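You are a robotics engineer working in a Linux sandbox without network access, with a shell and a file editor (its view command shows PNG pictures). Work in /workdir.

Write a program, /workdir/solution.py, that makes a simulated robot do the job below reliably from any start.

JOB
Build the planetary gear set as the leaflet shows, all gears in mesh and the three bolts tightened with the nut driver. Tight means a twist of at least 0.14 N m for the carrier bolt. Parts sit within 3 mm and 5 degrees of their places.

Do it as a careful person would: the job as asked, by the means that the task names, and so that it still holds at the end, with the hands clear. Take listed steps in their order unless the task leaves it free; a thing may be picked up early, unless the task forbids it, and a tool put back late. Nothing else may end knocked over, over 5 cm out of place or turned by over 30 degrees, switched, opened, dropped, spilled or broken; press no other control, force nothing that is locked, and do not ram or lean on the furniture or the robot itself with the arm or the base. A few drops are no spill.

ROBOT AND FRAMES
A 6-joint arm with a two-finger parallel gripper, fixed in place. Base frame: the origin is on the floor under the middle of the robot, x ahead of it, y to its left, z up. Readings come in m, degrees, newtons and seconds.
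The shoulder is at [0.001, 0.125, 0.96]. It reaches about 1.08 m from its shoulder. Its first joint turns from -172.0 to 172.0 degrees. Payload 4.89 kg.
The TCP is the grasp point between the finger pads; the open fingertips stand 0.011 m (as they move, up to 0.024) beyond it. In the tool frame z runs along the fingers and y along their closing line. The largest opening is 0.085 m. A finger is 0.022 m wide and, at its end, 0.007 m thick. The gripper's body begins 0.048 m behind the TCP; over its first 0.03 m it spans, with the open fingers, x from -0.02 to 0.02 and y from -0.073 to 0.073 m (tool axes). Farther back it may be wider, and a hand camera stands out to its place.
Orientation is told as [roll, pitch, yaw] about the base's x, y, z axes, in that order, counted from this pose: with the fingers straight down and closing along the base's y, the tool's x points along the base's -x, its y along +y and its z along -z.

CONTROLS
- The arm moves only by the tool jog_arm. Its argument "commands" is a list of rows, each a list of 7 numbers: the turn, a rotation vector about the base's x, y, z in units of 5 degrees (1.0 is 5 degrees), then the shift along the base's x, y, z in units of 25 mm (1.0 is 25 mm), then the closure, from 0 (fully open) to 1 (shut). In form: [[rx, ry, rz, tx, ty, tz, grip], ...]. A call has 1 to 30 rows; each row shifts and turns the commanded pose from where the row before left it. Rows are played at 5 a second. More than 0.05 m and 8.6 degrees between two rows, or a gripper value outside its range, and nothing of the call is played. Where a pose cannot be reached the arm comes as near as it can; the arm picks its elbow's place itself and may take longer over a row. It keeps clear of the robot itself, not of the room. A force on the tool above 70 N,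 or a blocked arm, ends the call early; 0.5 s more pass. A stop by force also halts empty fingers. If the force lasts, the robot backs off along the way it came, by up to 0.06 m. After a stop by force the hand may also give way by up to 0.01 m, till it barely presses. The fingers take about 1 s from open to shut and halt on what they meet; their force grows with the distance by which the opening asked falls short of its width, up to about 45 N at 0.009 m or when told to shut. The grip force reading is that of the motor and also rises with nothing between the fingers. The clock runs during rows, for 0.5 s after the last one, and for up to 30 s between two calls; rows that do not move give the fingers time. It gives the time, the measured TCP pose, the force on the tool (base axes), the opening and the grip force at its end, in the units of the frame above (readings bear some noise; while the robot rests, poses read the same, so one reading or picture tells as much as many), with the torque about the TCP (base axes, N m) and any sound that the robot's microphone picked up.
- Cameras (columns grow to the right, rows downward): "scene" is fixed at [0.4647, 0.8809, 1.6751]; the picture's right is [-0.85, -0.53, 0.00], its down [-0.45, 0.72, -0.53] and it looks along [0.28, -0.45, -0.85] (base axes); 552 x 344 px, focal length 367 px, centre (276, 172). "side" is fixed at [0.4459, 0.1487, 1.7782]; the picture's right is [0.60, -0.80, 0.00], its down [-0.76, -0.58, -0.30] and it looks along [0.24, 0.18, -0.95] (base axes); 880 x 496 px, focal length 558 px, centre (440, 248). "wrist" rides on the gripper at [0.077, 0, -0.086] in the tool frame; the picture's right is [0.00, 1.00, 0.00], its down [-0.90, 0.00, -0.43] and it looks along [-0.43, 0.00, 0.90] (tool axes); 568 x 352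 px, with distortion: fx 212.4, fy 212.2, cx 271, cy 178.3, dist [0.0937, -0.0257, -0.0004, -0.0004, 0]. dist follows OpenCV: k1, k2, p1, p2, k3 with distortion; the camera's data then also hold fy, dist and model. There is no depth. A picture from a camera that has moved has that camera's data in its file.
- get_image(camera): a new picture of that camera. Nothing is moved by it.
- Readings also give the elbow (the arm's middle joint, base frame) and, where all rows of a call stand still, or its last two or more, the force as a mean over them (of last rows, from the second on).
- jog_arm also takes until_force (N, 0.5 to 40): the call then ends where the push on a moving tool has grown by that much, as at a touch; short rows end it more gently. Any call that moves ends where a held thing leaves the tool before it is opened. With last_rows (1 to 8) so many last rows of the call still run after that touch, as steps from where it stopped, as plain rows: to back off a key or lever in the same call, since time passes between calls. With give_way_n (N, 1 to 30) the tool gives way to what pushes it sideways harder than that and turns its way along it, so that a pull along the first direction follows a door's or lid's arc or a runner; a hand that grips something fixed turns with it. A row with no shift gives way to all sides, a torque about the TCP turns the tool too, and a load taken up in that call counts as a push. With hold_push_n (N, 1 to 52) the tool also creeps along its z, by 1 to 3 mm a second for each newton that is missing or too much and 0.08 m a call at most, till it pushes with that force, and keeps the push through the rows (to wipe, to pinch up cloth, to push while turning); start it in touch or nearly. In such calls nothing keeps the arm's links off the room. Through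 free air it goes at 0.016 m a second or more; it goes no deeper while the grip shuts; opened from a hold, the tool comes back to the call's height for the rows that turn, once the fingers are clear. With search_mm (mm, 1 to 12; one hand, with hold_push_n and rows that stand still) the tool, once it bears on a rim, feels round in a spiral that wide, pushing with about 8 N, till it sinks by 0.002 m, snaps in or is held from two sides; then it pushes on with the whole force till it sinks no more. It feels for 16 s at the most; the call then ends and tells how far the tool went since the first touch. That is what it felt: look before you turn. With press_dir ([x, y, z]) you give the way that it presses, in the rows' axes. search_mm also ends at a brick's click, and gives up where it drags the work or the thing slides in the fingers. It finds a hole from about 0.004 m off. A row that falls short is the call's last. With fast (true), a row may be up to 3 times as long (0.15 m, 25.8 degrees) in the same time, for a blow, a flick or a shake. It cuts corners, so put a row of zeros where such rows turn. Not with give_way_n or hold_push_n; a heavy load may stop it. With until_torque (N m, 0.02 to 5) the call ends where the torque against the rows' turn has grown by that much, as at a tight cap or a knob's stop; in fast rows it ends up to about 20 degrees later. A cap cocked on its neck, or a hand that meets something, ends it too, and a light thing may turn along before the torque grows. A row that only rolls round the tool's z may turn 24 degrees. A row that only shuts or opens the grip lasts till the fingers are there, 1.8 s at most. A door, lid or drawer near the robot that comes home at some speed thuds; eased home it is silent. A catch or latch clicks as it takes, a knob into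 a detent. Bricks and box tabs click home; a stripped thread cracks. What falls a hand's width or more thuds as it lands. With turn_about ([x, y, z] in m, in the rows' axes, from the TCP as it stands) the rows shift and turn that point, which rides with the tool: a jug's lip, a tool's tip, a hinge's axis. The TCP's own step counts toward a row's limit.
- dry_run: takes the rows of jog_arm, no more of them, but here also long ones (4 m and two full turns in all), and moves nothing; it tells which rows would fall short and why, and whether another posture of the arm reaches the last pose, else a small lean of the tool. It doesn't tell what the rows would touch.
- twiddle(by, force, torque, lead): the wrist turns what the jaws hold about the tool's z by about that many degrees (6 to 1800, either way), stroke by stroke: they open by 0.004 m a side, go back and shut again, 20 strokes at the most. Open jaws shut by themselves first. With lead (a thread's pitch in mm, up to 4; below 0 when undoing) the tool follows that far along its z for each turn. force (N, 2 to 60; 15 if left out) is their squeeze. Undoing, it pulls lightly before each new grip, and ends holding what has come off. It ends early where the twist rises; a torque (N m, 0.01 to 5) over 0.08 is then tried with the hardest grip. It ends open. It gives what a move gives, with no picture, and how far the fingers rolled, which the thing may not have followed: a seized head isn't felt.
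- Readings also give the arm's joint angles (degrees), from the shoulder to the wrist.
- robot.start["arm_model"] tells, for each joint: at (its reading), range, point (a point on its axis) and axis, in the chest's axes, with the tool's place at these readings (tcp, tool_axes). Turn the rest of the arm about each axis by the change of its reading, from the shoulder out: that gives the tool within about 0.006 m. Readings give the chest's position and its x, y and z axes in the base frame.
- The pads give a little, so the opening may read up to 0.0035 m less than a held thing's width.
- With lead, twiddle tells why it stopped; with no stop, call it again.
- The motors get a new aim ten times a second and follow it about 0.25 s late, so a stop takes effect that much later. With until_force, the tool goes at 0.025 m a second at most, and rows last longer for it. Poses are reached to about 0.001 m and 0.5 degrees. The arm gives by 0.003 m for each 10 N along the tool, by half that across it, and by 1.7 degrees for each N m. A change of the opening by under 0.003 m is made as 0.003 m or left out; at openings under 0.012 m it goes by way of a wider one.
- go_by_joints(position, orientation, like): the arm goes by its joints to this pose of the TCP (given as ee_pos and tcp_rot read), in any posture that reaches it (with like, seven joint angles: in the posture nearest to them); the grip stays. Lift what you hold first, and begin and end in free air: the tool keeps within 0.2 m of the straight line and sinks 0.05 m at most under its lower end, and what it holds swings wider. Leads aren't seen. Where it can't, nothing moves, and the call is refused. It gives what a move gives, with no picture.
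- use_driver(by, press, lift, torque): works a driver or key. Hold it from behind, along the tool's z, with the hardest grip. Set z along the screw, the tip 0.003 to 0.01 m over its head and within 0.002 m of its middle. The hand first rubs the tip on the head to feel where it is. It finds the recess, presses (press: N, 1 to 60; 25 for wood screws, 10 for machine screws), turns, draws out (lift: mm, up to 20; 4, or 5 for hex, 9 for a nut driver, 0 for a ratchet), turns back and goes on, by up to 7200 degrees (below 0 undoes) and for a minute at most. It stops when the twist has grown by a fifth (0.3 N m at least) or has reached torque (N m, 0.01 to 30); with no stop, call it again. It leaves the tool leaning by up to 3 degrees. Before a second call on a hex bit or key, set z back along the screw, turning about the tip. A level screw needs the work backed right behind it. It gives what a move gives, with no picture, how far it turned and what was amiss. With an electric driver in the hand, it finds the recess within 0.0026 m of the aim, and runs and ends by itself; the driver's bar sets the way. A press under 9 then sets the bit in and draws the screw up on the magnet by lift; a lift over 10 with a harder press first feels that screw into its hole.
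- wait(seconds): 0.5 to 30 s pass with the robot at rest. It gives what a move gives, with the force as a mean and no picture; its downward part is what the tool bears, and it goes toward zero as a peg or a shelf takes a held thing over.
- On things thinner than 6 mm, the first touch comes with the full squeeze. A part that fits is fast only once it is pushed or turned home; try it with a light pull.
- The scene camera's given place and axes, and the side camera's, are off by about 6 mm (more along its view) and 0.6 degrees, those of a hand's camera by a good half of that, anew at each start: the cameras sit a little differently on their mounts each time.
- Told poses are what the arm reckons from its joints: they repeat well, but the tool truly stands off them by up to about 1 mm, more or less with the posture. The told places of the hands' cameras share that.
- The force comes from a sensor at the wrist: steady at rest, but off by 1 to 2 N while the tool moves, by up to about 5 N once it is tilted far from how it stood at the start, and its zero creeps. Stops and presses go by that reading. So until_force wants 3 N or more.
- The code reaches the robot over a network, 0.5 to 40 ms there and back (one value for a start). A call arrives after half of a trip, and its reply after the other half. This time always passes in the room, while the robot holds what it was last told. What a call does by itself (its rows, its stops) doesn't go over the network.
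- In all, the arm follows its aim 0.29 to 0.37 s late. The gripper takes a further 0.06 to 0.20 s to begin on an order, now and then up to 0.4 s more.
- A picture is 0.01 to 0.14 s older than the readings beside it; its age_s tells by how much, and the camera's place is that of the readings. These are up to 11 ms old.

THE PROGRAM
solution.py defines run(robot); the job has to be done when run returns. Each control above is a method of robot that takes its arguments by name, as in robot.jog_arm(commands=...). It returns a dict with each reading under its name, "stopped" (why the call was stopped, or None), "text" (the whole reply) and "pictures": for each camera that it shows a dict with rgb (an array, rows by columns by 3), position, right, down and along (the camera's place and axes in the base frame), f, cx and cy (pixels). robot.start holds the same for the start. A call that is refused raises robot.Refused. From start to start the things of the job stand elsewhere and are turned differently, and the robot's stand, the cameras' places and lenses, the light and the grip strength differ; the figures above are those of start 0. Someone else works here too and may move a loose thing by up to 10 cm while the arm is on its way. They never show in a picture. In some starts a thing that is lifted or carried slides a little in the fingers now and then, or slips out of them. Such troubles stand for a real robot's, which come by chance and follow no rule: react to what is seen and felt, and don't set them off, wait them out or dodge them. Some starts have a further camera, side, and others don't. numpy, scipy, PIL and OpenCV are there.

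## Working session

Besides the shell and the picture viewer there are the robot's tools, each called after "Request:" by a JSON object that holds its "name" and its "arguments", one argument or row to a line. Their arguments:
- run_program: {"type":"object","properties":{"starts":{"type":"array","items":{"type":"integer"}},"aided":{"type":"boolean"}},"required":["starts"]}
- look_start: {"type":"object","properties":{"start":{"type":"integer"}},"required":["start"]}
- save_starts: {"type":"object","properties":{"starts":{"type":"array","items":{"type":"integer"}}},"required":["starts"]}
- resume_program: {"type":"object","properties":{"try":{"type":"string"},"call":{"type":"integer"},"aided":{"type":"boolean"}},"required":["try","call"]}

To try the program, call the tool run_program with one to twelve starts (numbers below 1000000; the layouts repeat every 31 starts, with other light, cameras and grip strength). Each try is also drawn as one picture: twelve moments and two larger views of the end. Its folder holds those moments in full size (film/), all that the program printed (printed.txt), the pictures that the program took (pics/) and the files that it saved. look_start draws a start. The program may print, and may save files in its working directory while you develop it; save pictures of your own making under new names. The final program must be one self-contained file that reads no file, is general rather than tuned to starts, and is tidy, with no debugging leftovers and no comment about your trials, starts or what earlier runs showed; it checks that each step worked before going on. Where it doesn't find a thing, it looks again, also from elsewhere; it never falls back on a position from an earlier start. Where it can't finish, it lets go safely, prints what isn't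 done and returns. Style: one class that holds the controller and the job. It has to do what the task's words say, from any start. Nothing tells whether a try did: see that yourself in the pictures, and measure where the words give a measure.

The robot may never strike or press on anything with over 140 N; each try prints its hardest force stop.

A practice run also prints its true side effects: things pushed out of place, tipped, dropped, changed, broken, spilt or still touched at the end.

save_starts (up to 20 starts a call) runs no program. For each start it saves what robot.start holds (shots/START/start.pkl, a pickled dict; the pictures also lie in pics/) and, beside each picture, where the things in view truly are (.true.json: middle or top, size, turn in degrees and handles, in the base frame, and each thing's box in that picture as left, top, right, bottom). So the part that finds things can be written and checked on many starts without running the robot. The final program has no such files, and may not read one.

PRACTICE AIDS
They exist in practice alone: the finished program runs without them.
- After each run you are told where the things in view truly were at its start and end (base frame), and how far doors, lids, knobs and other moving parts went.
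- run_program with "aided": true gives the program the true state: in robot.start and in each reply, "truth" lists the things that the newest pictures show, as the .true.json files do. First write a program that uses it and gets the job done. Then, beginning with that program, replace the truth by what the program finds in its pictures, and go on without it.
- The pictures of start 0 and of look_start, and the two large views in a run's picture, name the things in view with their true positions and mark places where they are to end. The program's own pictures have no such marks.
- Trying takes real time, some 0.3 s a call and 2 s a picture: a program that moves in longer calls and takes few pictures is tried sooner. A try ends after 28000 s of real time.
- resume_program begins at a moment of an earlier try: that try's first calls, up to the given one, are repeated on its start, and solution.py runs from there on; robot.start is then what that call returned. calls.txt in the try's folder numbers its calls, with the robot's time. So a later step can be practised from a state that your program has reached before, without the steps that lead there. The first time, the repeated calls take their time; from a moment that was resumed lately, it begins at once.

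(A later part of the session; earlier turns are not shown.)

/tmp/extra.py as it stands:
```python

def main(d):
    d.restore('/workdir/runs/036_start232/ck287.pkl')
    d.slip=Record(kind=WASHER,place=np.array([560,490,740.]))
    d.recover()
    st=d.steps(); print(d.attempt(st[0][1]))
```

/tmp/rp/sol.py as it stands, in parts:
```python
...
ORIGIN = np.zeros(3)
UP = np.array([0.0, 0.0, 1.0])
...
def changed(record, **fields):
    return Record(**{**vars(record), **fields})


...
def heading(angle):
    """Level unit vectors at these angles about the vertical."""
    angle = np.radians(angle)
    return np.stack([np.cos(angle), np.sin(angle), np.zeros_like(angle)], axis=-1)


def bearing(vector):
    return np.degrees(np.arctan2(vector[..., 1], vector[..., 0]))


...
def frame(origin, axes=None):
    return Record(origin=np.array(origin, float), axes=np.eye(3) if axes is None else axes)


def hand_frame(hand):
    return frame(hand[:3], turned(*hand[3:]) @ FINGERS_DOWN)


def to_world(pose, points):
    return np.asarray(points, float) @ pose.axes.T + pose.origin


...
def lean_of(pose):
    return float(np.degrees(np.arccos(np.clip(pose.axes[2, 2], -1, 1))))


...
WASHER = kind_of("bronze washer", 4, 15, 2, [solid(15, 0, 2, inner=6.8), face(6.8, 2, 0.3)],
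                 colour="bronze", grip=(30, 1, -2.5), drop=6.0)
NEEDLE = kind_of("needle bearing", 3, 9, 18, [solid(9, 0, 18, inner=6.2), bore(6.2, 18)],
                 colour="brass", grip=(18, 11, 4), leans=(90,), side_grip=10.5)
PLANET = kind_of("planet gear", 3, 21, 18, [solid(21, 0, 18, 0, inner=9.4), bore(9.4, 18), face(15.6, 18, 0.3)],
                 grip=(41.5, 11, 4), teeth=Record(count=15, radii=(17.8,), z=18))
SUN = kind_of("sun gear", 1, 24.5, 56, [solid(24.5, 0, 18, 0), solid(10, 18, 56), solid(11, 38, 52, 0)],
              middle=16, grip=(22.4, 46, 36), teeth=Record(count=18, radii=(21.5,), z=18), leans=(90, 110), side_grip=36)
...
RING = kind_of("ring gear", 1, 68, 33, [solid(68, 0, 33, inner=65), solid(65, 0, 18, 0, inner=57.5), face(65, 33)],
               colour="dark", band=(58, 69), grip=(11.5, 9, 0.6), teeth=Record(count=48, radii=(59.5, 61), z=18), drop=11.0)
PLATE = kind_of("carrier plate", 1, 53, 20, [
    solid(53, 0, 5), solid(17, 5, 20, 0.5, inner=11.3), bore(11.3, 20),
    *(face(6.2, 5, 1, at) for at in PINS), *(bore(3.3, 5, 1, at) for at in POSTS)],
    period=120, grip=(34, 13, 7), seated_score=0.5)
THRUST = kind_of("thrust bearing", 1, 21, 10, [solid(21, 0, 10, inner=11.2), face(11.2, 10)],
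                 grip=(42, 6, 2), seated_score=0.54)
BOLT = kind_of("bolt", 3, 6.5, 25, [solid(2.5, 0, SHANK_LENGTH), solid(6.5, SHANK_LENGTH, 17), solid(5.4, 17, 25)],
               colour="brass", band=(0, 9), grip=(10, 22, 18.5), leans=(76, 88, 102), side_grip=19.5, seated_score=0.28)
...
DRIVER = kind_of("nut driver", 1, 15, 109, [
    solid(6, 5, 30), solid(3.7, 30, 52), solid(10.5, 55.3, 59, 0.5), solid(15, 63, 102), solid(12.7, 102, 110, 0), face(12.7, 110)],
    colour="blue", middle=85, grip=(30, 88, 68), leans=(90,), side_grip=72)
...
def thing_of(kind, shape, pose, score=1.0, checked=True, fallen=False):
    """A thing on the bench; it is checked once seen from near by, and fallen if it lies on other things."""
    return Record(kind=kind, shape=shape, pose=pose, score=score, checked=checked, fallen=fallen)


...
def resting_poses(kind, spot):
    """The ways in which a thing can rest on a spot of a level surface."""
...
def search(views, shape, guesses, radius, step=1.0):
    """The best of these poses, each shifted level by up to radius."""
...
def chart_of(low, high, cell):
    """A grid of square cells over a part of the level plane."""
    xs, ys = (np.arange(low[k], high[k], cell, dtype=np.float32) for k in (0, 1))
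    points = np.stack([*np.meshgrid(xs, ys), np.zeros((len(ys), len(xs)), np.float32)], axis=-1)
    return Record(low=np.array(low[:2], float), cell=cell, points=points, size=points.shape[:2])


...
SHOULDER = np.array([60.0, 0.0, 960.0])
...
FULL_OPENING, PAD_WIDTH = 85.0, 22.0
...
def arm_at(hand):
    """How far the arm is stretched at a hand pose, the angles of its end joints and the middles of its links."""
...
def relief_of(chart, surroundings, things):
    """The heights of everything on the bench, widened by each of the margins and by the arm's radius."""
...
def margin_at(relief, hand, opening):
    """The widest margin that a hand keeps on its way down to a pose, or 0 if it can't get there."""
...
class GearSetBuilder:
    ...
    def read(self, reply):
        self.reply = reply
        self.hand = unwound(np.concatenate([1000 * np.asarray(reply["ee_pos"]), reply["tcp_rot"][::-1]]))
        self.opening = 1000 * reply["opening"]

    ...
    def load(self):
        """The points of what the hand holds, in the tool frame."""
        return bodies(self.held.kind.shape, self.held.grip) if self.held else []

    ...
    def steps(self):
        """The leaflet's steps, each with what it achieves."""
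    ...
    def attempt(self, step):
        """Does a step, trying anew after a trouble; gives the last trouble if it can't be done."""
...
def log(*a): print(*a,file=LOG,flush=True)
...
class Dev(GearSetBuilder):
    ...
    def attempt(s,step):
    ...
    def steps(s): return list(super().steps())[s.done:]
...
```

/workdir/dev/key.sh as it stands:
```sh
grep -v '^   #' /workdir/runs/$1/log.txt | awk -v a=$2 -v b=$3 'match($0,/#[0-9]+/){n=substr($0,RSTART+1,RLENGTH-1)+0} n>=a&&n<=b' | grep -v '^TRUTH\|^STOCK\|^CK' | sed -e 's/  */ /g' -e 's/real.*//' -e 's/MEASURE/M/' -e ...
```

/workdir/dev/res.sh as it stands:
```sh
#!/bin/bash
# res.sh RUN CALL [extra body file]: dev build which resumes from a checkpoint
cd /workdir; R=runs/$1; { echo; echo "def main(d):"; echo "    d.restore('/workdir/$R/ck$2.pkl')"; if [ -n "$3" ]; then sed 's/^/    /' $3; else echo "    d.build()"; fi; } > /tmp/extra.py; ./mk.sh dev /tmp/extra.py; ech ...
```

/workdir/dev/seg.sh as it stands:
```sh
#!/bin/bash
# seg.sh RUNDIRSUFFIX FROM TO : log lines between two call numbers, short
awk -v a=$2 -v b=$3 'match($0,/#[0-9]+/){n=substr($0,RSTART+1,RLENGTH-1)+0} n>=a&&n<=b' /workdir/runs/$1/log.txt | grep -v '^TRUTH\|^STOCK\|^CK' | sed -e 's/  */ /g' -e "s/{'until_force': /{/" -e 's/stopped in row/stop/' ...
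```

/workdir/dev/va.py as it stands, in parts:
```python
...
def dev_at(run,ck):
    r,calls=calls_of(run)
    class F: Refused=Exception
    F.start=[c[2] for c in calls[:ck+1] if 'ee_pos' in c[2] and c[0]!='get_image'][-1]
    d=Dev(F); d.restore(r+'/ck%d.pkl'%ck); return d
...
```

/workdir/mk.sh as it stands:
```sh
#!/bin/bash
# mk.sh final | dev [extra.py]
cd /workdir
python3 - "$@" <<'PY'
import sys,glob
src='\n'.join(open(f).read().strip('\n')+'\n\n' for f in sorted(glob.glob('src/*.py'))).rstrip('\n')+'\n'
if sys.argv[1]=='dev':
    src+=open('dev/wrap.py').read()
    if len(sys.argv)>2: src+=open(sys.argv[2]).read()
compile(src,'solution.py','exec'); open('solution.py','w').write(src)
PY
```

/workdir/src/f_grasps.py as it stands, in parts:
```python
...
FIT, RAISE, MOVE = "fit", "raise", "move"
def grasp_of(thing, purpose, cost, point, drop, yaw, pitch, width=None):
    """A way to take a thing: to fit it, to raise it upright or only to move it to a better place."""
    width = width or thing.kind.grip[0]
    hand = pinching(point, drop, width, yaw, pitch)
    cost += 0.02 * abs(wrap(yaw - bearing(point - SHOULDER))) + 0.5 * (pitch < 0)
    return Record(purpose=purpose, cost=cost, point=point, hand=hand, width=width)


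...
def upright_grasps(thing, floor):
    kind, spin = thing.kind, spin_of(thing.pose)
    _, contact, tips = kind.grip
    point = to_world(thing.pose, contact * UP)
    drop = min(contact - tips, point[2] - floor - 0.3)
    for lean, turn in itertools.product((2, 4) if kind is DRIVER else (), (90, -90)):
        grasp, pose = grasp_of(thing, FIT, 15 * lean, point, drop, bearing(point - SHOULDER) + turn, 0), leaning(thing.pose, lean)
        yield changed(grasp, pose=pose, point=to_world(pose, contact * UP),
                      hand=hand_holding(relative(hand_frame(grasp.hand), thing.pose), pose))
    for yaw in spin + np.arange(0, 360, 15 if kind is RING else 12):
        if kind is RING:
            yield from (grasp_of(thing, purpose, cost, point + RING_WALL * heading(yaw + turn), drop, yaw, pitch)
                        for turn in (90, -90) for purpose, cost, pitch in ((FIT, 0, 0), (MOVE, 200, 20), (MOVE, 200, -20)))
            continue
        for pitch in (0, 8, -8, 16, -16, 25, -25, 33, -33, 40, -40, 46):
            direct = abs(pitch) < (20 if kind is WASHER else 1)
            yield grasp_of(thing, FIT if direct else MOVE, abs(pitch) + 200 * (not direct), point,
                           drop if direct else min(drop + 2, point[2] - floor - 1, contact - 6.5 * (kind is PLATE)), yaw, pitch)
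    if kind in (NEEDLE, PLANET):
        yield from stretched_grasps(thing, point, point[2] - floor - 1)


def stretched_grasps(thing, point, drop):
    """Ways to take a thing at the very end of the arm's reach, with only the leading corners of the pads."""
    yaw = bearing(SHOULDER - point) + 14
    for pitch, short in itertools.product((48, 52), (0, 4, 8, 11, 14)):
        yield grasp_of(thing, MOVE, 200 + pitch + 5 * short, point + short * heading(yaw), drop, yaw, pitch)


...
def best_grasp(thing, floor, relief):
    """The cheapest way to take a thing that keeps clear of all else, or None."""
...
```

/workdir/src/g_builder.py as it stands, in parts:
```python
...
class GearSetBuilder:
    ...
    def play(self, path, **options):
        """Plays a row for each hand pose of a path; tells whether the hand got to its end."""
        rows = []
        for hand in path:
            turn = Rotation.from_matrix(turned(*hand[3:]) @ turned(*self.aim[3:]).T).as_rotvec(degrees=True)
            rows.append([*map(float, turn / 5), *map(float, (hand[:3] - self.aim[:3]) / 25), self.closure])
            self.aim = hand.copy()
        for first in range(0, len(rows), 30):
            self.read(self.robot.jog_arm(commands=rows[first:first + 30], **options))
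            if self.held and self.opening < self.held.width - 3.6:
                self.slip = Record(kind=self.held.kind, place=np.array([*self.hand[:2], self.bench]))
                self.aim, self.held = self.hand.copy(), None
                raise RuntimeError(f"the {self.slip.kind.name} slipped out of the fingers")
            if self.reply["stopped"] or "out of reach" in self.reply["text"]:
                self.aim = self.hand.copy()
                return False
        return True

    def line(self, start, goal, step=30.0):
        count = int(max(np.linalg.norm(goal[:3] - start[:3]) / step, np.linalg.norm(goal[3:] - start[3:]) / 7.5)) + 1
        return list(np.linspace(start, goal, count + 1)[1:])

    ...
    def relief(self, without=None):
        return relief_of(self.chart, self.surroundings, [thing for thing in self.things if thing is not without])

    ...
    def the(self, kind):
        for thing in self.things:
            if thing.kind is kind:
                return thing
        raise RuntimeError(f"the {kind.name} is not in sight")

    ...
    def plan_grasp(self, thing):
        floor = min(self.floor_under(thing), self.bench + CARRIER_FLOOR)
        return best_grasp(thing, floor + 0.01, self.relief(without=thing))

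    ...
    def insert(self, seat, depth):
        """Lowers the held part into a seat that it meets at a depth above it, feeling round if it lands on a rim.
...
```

```bash
cd /workdir && bash dev/key.sh 051_start329 345 500 140; bash dev/seg.sh 051_start329 356 366 170
```

```text
GRIP #347 sun gear [ 0.07 -0.07 59.38] change [0.72 0.17 0. ] [0. 0. 0.] score 0.71 TRUE d=[-1.16 -0.04 0.12] tilt 0 dyaw 0.1
M #347 carrier 0.72 [581.56 318.69 757.32] moved [-0.29 0.18 0. ] lean 0.0 spin 105.2 TRUE d=[-0.44 -0.31 0.32] tilt 0 dyaw 0.2
PHASE 0.2 [-0.2 0.22 0.18 0.22 0.67 0.23]
INSERT #349 sun gear lowerings 1 left -0.2
SITS #352 sun gear True 0.76 gap 0.3 clarity 0.118
CONFIRM #352 sun gear 10 TRUE d=[-0.69 -0.04 -0.18] tilt 0 dyaw 0.6 
M #357 ring gear 0.79 [761.28 130.69 756.32] moved [-0.68 -0.07 1.33] lean 0.0 spin -2.4 TRUE d=[-0.72 -0.31 0.32] tilt 0 dyaw 3.6
PICK #357 ring gear fit cost 0.1 [747.72 191.4 764.48 12.59 0. 0. ] 23.5
GRIP #363 ring gear [ 0.67 -62.1 25.77] change [0.06 0.13 1.6 ] [-1.46 0.07 0.05] score 0.63 TRUE d=[-0.77 0.25 -0.3 ] tilt 1 dyaw -3.6
TROUBLE #364 ('the ring gear slipped out of the fingers') in ['fit', 'bring_to_seat', 'views_over', 'look_from', 'travel', 'follow', 'play']
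SITS #400 ring gear False 0.16 gap 0.6 clarity 0.027
SITS #402 ring gear False 0.18 gap 1.3 clarity 0.023
SITS #404 ring gear False 0.14 gap 1.2 clarity 0.029
CONFIRM #404 ring gear 11 TRUE d=[-178.34 185.08 10.87] tilt 0 dyaw 1.3 
M #409 ring gear 0.79 [760.07 134.76 756.32] moved [-0.22 0.1 0.82] lean 0.0 spin -1.7 TRUE d=[0.07 0.76 0.32] tilt 0 dyaw 3.3
PICK #409 ring gear fit cost 0.1 [745.71 195.28 764.48 13.34 0. 0. ] 23.5
GRIP #415 ring gear [ 3.74 -62.24 21.82] change [ 3.55 -0.04 -2.57] [2.36 0.03 3.25] score 0.20 TRUE d=[-3.47 0.26 20.48] tilt 0 dyaw 0.1
TROUBLE #416 ('the ring gear slipped out of the fingers') in ['fit', 'bring_to_seat', 'views_over', 'look_from', 'travel', 'follow', 'play']
SITS #450 ring gear False 0.14 gap 0.9 clarity 0.025
SITS #452 ring gear False 0.09 gap 1.6 clarity 0.022
SITS #454 ring gear False 0.06 gap 0.7 clarity 0.032
CONFIRM #454 ring gear 11 TRUE d=[-56.8 -63.16 -9.16] tilt 16 dyaw 1.7 
M #459 ring gear 0.65 [622.27 382.85 770.01] moved [ 1.67 -4.68 11.86] lean 14.5 spin 67.1 TRUE d=[ 1.27 -0.15 -4.99] tilt 16 dyaw 2.1
PICK #459 ring gear move cost 15.6 [572.1 419.53 778.41 52.1 0. 0. ] 23.5
M #473 ring gear 0.51 [701.85 157.32 756.32] moved [ 1.69 -2.51 -3.36] lean 0.0 spin 56.9 TRUE d=[ 1.85 -2.68 0.32] tilt 0 dyaw -1.1
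PICK #473 ring gear fit cost 0.1 [714.71 96.46 764.48 11.94 0. 0. ] 23.5
GRIP #479 ring gear [ 2.29 62.09 26.04] change [ 1.53 -0.09 0.75] [ 0.69 -0.23 -1.44] score 0.56 TRUE d=[ 0.64 -0.77 0.24] tilt 1 dyaw -2.3
GRIP #483 ring gear [ 2.23 61.22 30.39] change [-0.06 -0.88 4.35] [4. 0.05 0.04] score 0.47 TRUE d=[0.33 0.09 3.01] tilt 1 dyaw -2.2
M #483 carrier 0.72 [564.53 320.16 757.32] moved [0.33 0.32 0.48] lean 0.0 spin 108.1 TRUE d=[-0.47 0.16 0.32] tilt 0 dyaw 0.1
PHASE -1.6 [-2.66 0.22 -0.39 0.3 -2.33 0.22]
INSERT #487 ring gear lowerings 2 left 2.1
SITS #490 ring gear True 0.74 gap 0.3 clarity 0.130
CONFIRM #490 ring gear 11 TRUE d=[-0.11 -0.31 0.32] tilt 0 dyaw -1.3 
M #495 carrier plate 0.88 [840.41 590.14 749.82] moved [-1.2 -0.19 -0.25] lean 0.0 spin 22.6 TRUE d=[-0.59 0.14 -0.18] tilt 0 dyaw -0.4
PICK #495 carrier plate move cost 216.6 [836.03 587.13 771.33 34.56 -16. 0. ] 46
 #356 6 [745.8 189.9 809.1] [15. -0.1 0.2] F [0.8, 0.3, 0.3] M [-0.01, 0.11, 0.02] op 50.5 0.0 
MEASURE #357 ring gear 0.79 [761.28 130.69 756.32] moved [-0.68 -0.07 1.33] lean 0.0 spin -2.4 TRUE d=[-0.72 -0.31 0.32] tilt 0 dyaw 3.6
PICK #357 ring gear fit cost 0.1 [747.72 191.4 764.48 12.59 0. 0. ] 23.5
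 #358 1 [745.8 189.9 809.1] [15. -0.1 0.2] F [0.9, 0.3, 0.5] M [-0.02, 0.14, 0.02] op 23.2 0.0 
 #359 2 [747.8 192. 809. ] [13. -0.1 0.2] F [0.5, -0.2, 0.0] M [0.04, 0.07, 0.01] op 23.2 0.0 
 #360 15 {5.0} [748.2 191.8 764.2] [13. -0.1 0.2] F [0.6, 0.7, 0.4] M [-0.08, 0.09, 0.01] op 23.2 0.1 
 #361 1 [748.2 191.8 764.2] [12.6 -0.1 0.2] F [0.3, 0.6, 1.0] M [-0.09, 0.22, 0.04] op 10.5 41.9 
 #362 3 [747.8 192.2 779.3] [13. 0. 0.3] F [0.2, 0.4, -6.3] M [0.32, 0.11, 0.01] op 10.5 41.9 
GRIP #363 ring gear [ 0.67 -62.1 25.77] change [0.06 0.13 1.6 ] [-1.46 0.07 0.05] score 0.63 TRUE d=[-0.77 0.25 -0.3 ] tilt 1 dyaw -3.6
 #364 15 [706.4 227. 837. ] [26. -0.1 -0.4] F [0.8, 0.3, 0.1] M [-0.01, 0.11, 0.02] op 0.0 31.3 stop 5: the held thing left the tool 
TROUBLE #364 RuntimeError('the ring gear slipped out of the fingers') in ['fit', 'bring_to_seat', 'views_over', 'look_from', 'travel', 'follow', 'play']
```

```bash
cd /workdir && bash dev/seg.sh 051_start329 411 420 190;  bash dev/seg.sh 051_start311 540 550 190; bash dev/key.sh 051_start312 535 560 140
```

```text
 #411 2 [745.3 196.2 809.4] [13.5 0.1 0. ] F [0.2, 0.6, 0.1] M [-0.07, 0.04, 0.01] op 23.2 0.0 
 #412 15 {5.0} [745.7 195.9 764.2] [13.5 0.1 0. ] F [0.6, 0.0, 0.1] M [0.01, 0.08, 0.02] op 23.2 0.1 
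 #413 1 [745.7 195.6 764.2] [13.5 0.1 0. ] F [0.3, 0.5, 0.1] M [-0.09, 0.03, 0.01] op 10.5 41.5 
 #414 3 [745.8 196. 781.7] [13.5 0. -0.1] F [-1.7, -0.2, 6.0] M [-0.13, 0.09, -0.01] op 9.2 21.5 
GRIP #415 ring gear [ 3.74 -62.24 21.82] change [ 3.55 -0.04 -2.57] [2.36 0.03 3.25] score 0.20 TRUE d=[-3.47 0.26 20.48] tilt 0 dyaw 0.1
 #416 15 [560.5 406.4 837. ] [60.1 0.3 2.5] F [2.7, 1.2, -4.3] M [0.24, 0.32, 0.2] op 4.3 39.5 
TROUBLE #416 RuntimeError('the ring gear slipped out of the fingers') in ['fit', 'bring_to_seat', 'views_over', 'look_from', 'travel', 'follow', 'play']
 #419 5 [560.8 404.5 908.9] [59.6 0.3 2.6] F [0.1, 0.1, -6.7] M [0.19, 0.37, 0.0] op 4.3 39.1 
 #420 1 [560.7 404.4 909.1] [59.6 -0.2 2.5] F [1.0, 0.3, 0.3] M [-0.03, 0.16, 0.01] op 85.3 0.1 
 #541 7 [874.2 67. 876.1] [0. 0. 0.] F [0.3, 0.2, 0.4] M [-0.03, 0.02, 0.02] op 49.6 0.0 
MEASURE #542 nut driver 0.62 [874.89 67.48 823.9 ] moved [ 0.14 0.34 -0.29] lean 0.0 spin 0.0 
PICK #542 nut driver fit cost 0.1 [874.89 67.48 830.13 0. 0. 0. ] 42
 #543 1 [874.2 67.1 876. ] [0. 0. 0.] F [0.1, 0.0, 0.4] M [-0.02, -0.01, 0.01] op 41.6 0.1 
 #544 2 [874.9 67.9 876.1] [0. 0. 0.] F [-0.3, -0.1, 0.6] M [0.01, -0.06, 0.02] op 41.6 0.1 
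 #545 16 {5.0} [875.4 67.9 829.5] [0. 0. 0.] F [-0.1, 0.0, 0.6] M [-0.03, -0.01, 0.02] op 41.6 0.1 
 #546 1 [875.5 67.9 829.7] [0. 0. 0.] F [-0.1, 0.2, 0.6] M [-0.05, -0.02, 0.0] op 29.6 37.4 
 #547 3 [875. 67.9 844.2] [0. 0. 0.] F [-0.2, 0.3, -0.7] M [-0.05, -0.04, -0.01] op 29.6 37.8 
 #548 19 [854.7 117.7 896.5] [ 4.9 0. -0.4] F [0.1, 0.0, -0.1] M [-0.02, -0.02, -0.02] op 0.0 27.2 stop 5: the held thing left the tool 
TROUBLE #548 RuntimeError('the nut driver slipped out of the fingers') in ['tighten', 'aim_driver', 'views_over', 'look_from', 'travel', 'follow', 'play']
GRIP #539 nut driver [-1.64 0. 90.58] change [-1.22 0. -0.03] [-0. -0.87 -0. ] score 0.36 
M #539 carrier 0.63 [670.89 252.67 757.07] moved [ 0.25 -0.07 0. ] lean 0.0 spin 94.4 TRUE d=[-0.11 -1.33 0.07] tilt 0 dyaw -0.6
STROKE #542 False level 4.4 [674.48 210.83 862.14] 
GRIP #543 nut driver [-1.15 0. 90.6 ] change [0.48 0. 0.03] [-0. 0.34 0. ] score 0.19 
STROKE #546 False level 10.7 [674.48 210.83 862.17] 
GRIP #547 nut driver [-0.42 0. 90.35] change [ 0.74 0. -0.25] [-0. 0.52 -0. ] score 0.15 
STROKE #550 False level 3.1 [674.48 210.83 861.92] 
GRIP #551 nut driver [-1.21 0. 90.38] change [-0.8 0. 0.03] [-0. -0.57 -0. ] score 0.19 
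STROKE #554 False level 11.3 [674.48 210.83 861.95] 
GRIP #555 nut driver [-0.83 0. 92.74] change [0.38 0. 2.36] [-0. 0.29 -0. ] score 0.22 
STROKE #558 False level 16.3 [674.48 210.83 864.31] 
GRIP #559 nut driver [ -1.68 0. 100.89] change [-0.85 0. 8.15] [ 0. -0.48 0. ] score 0.17 
TROUBLE #559 ('the nut driver has shifted in the fingers') in ['tighten']
```

```bash
cd /workdir && cat > /tmp/t.py <<'E'
import pickle,glob,re
c=pickle.load(open('/workdir/runs/051_start329/calls.pkl','rb'))
print({k:(v if k not in('pictures','truth','text') else '..') for k,v in c[415][2].items()})
# openings after each detected slip
for f in sorted(glob.glob('/workdir/runs/0[2-5]*/log.txt')):
    L=open(f).read().split('\n')
    for i,l in enumerate(L):
        if l.startswith('TROUBLE') and 'slipped out' in l:
            a=[x for x in L[:i] if x.startswith('   #')][-1]; b=[x for x in L[i:] if x.startswith('   #')][:1]
            oa=re.search(r'op (\S+) (\S+)',a).groups(); ob=re.search(r'op (\S+) (\S+)',b[0]).groups() if b else None
            if ob and 0.8<float(ob[0])<80: print(f[14:-8],l.split()[1],l.split("'")[1][4:20],oa,ob)
E
python3 /tmp/t.py; grep -c "slipped out" runs/0[2-5]*/log.txt | awk -F: '{s+=$2} END{print s}'
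```

```text
{'stopped': None, 'text': '..', 'taken': '', 'truth': '..', 'pictures': '..'}
051_start329 #416 ring gear slippe ('4.3', '39.5') ('4.3', '39.1')
84
```

```bash
cd /workdir && cat > /tmp/e.py <<'E'
import sys; sys.path.insert(0,'dev'); from ed import *
sub('src/f_grasps.py','''    drop = min(contact - tips, point[2] - floor - 0.3)
''','''    drop = min(contact - tips, point[2] - floor - 0.3)
    corner_drop = min(drop + 2, point[2] - floor - 1, contact - 6.5 * (kind is PLATE))
''')
sub('src/f_grasps.py','''                           drop if direct else min(drop + 2, point[2] - floor - 1, contact - 6.5 * (kind is PLATE)), yaw, pitch)
    if kind in (NEEDLE, PLANET):
        yield from stretched_grasps(thing, point, point[2] - floor - 1)
''','''                           drop if direct else corner_drop, yaw, pitch)
    if kind not in (RING, DRIVER):
        yield from stretched_grasps(thing, point, corner_drop + (kind in (NEEDLE, PLANET)))
''')
sub('src/f_grasps.py','''    yaw = bearing(SHOULDER - point) + 14
    for pitch, short in itertools.product((48, 52), (0, 4, 8, 11, 14)):
        yield grasp_of(thing, MOVE, 200 + pitch + 5 * short, point + short * heading(yaw), drop, yaw, pitch)
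''','''    covered = thing.kind.height - thing.kind.grip[1] + drop
    for turn, pitch, short in itertools.product((14, -24), (40, 44, 48, 52), (0, 4, 8, 11, 14)):
        yaw = bearing(SHOULDER - point) + turn
        if short < 0.85 * covered:
            yield grasp_of(thing, MOVE, 205 + pitch + 5 * short, point + short * heading(yaw), drop, yaw, pitch)
''')
sub('src/g_builder.py','''                self.slip = Record(kind=self.held.kind, place=np.array([*self.hand[:2], self.bench]))
                self.aim, self.held = self.hand.copy(), None
                raise RuntimeError(f"the {self.slip.kind.name} slipped out of the fingers")
''','''                self.note_slip()
                raise RuntimeError(f"the {self.slip.kind.name} slipped out of the fingers")
''')
sub('src/g_builder.py','''    def line(self, start, goal, step=30.0):
''','''    def note_slip(self):
        """Notes where the held part slipped; it still counts as held if the fingers have caught its narrow top."""
        held, self.held, self.aim = self.held, None, self.hand.copy()
        self.slip = Record(kind=held.kind, place=np.array([*self.hand[:2], self.bench]))
        self.play([self.aim] * 4)
        if self.opening > (1 - self.closure) * FULL_OPENING + 2:
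            slide = (held.kind.grip[2] + 2 - held.kind.height) * hand_frame(self.hand).axes[2]
            self.held = changed(held, width=self.opening, grip=frame(held.grip.origin + slide, held.grip.axes))

    def line(self, start, goal, step=30.0):
''')
E
python3 /tmp/e.py; cat > /tmp/t.py <<'E'
exec(open('/workdir/dev/pre.py').read())
import time
d=dev_at('051_start310',302)
p=d.the(PLATE)
rel=d.relief(without=p)
pt=to_world(p.pose,13*UP)
for g in stretched_grasps(p,pt,6.5):
    m=margin_at(rel,g.hand,46)
    if m: print(g.cost,round(arm_at(g.hand).span,1),g.hand,round(arm_at(g.hand).twist),m)
g=d.plan_grasp(p); print(g.cost,g.hand)
# reach per kind on an empty bench
ch=chart_of((-200,-1200),(1300,1200),4); empty=relief_of(ch,np.full(ch.size,740,np.float32),[])
for kind in (NEEDLE,PLANET,SUN,PLATE,THRUST,WASHER,RING,BOLT,DRIVER):
    out={}
    for i,pose0 in enumerate(resting_poses(kind,ORIGIN)):
        if kind is PLATE and i>1: break
        if kind is BOLT and abs(lean_of(pose0)-88)>1 and lean_of(pose0)<170: continue
        if lean_of(pose0)>45 and lean_of(pose0)<170 and kind is not BOLT and i%2: continue
        for r in range(1130,900,-10):
            pose=frame(pose0.origin+[60+r,0,740],pose0.axes)
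            if best_grasp(thing_of(kind,kind.shape,pose),740.01,empty): break
        out.setdefault(round(lean_of(pose0)),[]).append(r)
    print(kind.name,out)
E
python3 /tmp/t.py
```

```text
288.31790085884006 812.1 [ 863.57  674.8   772.08 -125.77   40.      0.  ] 160 14
303.31710570952794 809.2 [ 861.81  672.37  772.08 -125.77   40.      0.  ] 160 14
252.32 812.7 [ 867.79  680.66  771.59 -125.77   44.      0.  ] 161 14
272.3189542701005 808.9 [ 865.45  677.42  771.59 -125.77   44.      0.  ] 161 14
292.31790085884006 805.0 [ 863.11  674.17  771.59 -125.77   44.      0.  ] 161 14
307.31710570952794 802.1 [ 861.36  671.74  771.59 -125.77   44.      0.  ] 161 14
252.32 [ 867.79  680.66  771.59 -125.77   44.      0.  ]
needle bearing {0: [1080], 90: [1080, 1060, 1050, 1060, 1050, 1060]}
planet gear {0: [1080]}
sun gear {0: [1080], 90: [1040, 1050, 1020, 1020, 1060, 1080, 1100, 1080, 1030, 1010, 1030, 1040], 110: [1040, 1050, 1020, 1020, 1060, 1080, 1100, 1080, 1030, 1010, 1030, 1040]}
carrier plate {0: [1080, 1080]}
thrust bearing {0: [1070]}
bronze washer {0: [1070]}
ring gear {0: [1020]}
bolt {180: [1060], 88: [1060, 1050, 1060, 1060, 1050, 1050, 1050, 1060, 1060, 1050, 1060, 1070, 1070, 1080, 1070, 1060, 1050, 1050, 1050, 1060, 1060, 1040, 1050, 1060]}
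nut driver {0: [1060], 90: [1070, 1070, 1030, 1010, 1040, 1050, 1060, 1050, 1020, 1020, 1050, 1070]}
```

```bash
cd /workdir && cat > /tmp/e.py <<'E'
import sys; sys.path.insert(0,'dev'); from ed import *
sub('src/f_grasps.py','corner_drop = min(drop + 2,','corner_drop = min(drop + 3,')
sub('src/f_grasps.py','corner_drop + (kind in (NEEDLE, PLANET)))','corner_drop)')
E
python3 /tmp/e.py; cat > /tmp/body.py <<'E'
d.attempt(d.steps()[0][1])
E
bash dev/res.sh 051_start310 302 /tmp/body.py
```

```text
runs/051_start310
```

Request:
{"name": "resume_program", "arguments": {
  "try": "runs/051_start310",
  "call": 302,
  "aided": true
}}

```text
start 310: the program ran to its end; ended at 697 s after 77 calls; force stops 0; side effects: none; picture: runs/052_start310/film.png
truly, at the start (base frame, m): planet carrier middle [0.804, 0.344, 0.757], turned -111.0 degrees; bronze thrust washer middle [0.738, 0.633, 0.759], turned -100.0 degrees; bronze thrust washer middle [0.73, 0.585, 0.759], turned -100.0 degrees; bronze thrust washer middle [0.721, 0.538, 0.759], turned -100.0 degrees; bronze thrust washer middle [0.712, 0.491, 0.759], turned -100.0 degrees; needle bearing middle [0.572, 0.698, 0.749], turned 82.0 degrees; planet gear middle [0.546, 0.06, 0.749], turned 40.0 degrees; needle bearing middle [0.771, 0.722, 0.749], turned 52.0 degrees; planet gear middle [0.682, 0.162, 0.749], turned 177.0 degrees; needle bearing middle [0.646, 0.334, 0.749], turned 68.0 degrees; planet gear middle [0.558, -0.008, 0.749], turned -2.0 degrees; sun gear middle [0.612, 0.404, 0.768], turned 177.0 degrees; ring gear middle [0.791, 0.108, 0.756], turned -176.0 degrees; carrier plate middle [0.873, 0.687, 0.75], turned 52.0 degrees; thrust bearing middle [0.646, 0.236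, 0.745], turned -107.0 degrees; carrier bolt middle [0.712, 0.806, 0.747], turned 50.0 degrees
truly, at the end (base frame, m): planet carrier middle [0.803, 0.344, 0.757], turned -111.0 degrees; bronze thrust washer middle [0.789, 0.305, 0.751], turned -83.0 degrees; bronze thrust washer middle [0.777, 0.376, 0.751], turned -173.0 degrees; bronze thrust washer middle [0.844, 0.35, 0.751], turned -120.0 degrees; bronze thrust washer middle [0.803, 0.344, 0.751], turned -103.0 degrees; needle bearing middle [0.778, 0.376, 0.761], turned 72.0 degrees; planet gear middle [0.844, 0.35, 0.761], turned 83.0 degrees; needle bearing middle [0.788, 0.306, 0.761], turned 46.0 degrees; planet gear middle [0.788, 0.305, 0.761], turned 177.0 degrees; needle bearing middle [0.844, 0.35, 0.761], turned 26.0 degrees; planet gear middle [0.778, 0.375, 0.761], turned 12.0 degrees; sun gear middle [0.804, 0.344, 0.78], turned 167.0 degrees; ring gear middle [0.803, 0.344, 0.766], turned 167.0 degrees; carrier plate middle [0.803, 0.344, 0.781], turned 10.0 degrees; thrust bearing middle [0.646, 0.236, 0.745], turned -107.0 degrees; carrier bolt middle [0.712, 0.806, 0.747], turned 50.0 degrees
```

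```bash
cd /workdir && bash dev/key.sh 052_start310 0 999 120 | head -20; ./mk.sh dev
```

```text
M #307 carrier plate 0.84 [872.84 686.88 750.43] moved [ 0.26 -0.43 -0.56] lean 0.0 spin 52.1 TRUE d=[-0.16 -0.12 0.43] 
PICK #307 carrier plate move cost 252.3 [ 868.05 680.23 771.02 -125.8 44. 0. ] 46
M #321 carrier plate 0.85 [630.2 370.03 750.43] moved [ 0.18 0.04 -0.13] lean 0.0 spin 57.2 TRUE d=[0.2 0.03 0.43] tilt 
PICK #321 carrier plate fit cost 0.0 [630.2 370.03 770.3 33.17 0. 0. ] 46
TROUBLE #327 ('the carrier plate slipped out of the fingers') in ['fit', 'bring_to_seat', 'take', 'pick', 'pick', 'rise'
M #364 carrier plate 0.84 [630.59 368.65 750.43] moved [-0.02 0.2 0.1 ] lean 0.0 spin 58.3 TRUE d=[-0.41 -0.35 0.43] til
PICK #364 carrier plate fit cost 0.0 [630.59 368.65 770.3 34.3 0. 0. ] 46
GRIP #373 carrier plate [-0.22 -0.22 30.37] change [-0.55 -0.22 0. ] [-0. 0. 0.25] score 0.76 TRUE d=[ 0.18 -0.01 0.73] 
M #373 carrier 0.60 [803.29 343.95 757.93] moved [ 0.15 0.27 -0.16] lean 0.0 spin 9.6 TRUE d=[ 0.29 -0.05 0.93] tilt 0 d
INSERT #375 carrier plate lowerings 1 left 0.6
SITS #378 carrier plate True 0.79 gap 0.8 
CONFIRM #378 carrier plate 12 TRUE d=[0.3 0.38 0.43] tilt 0 dyaw -0.2 
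END 
```

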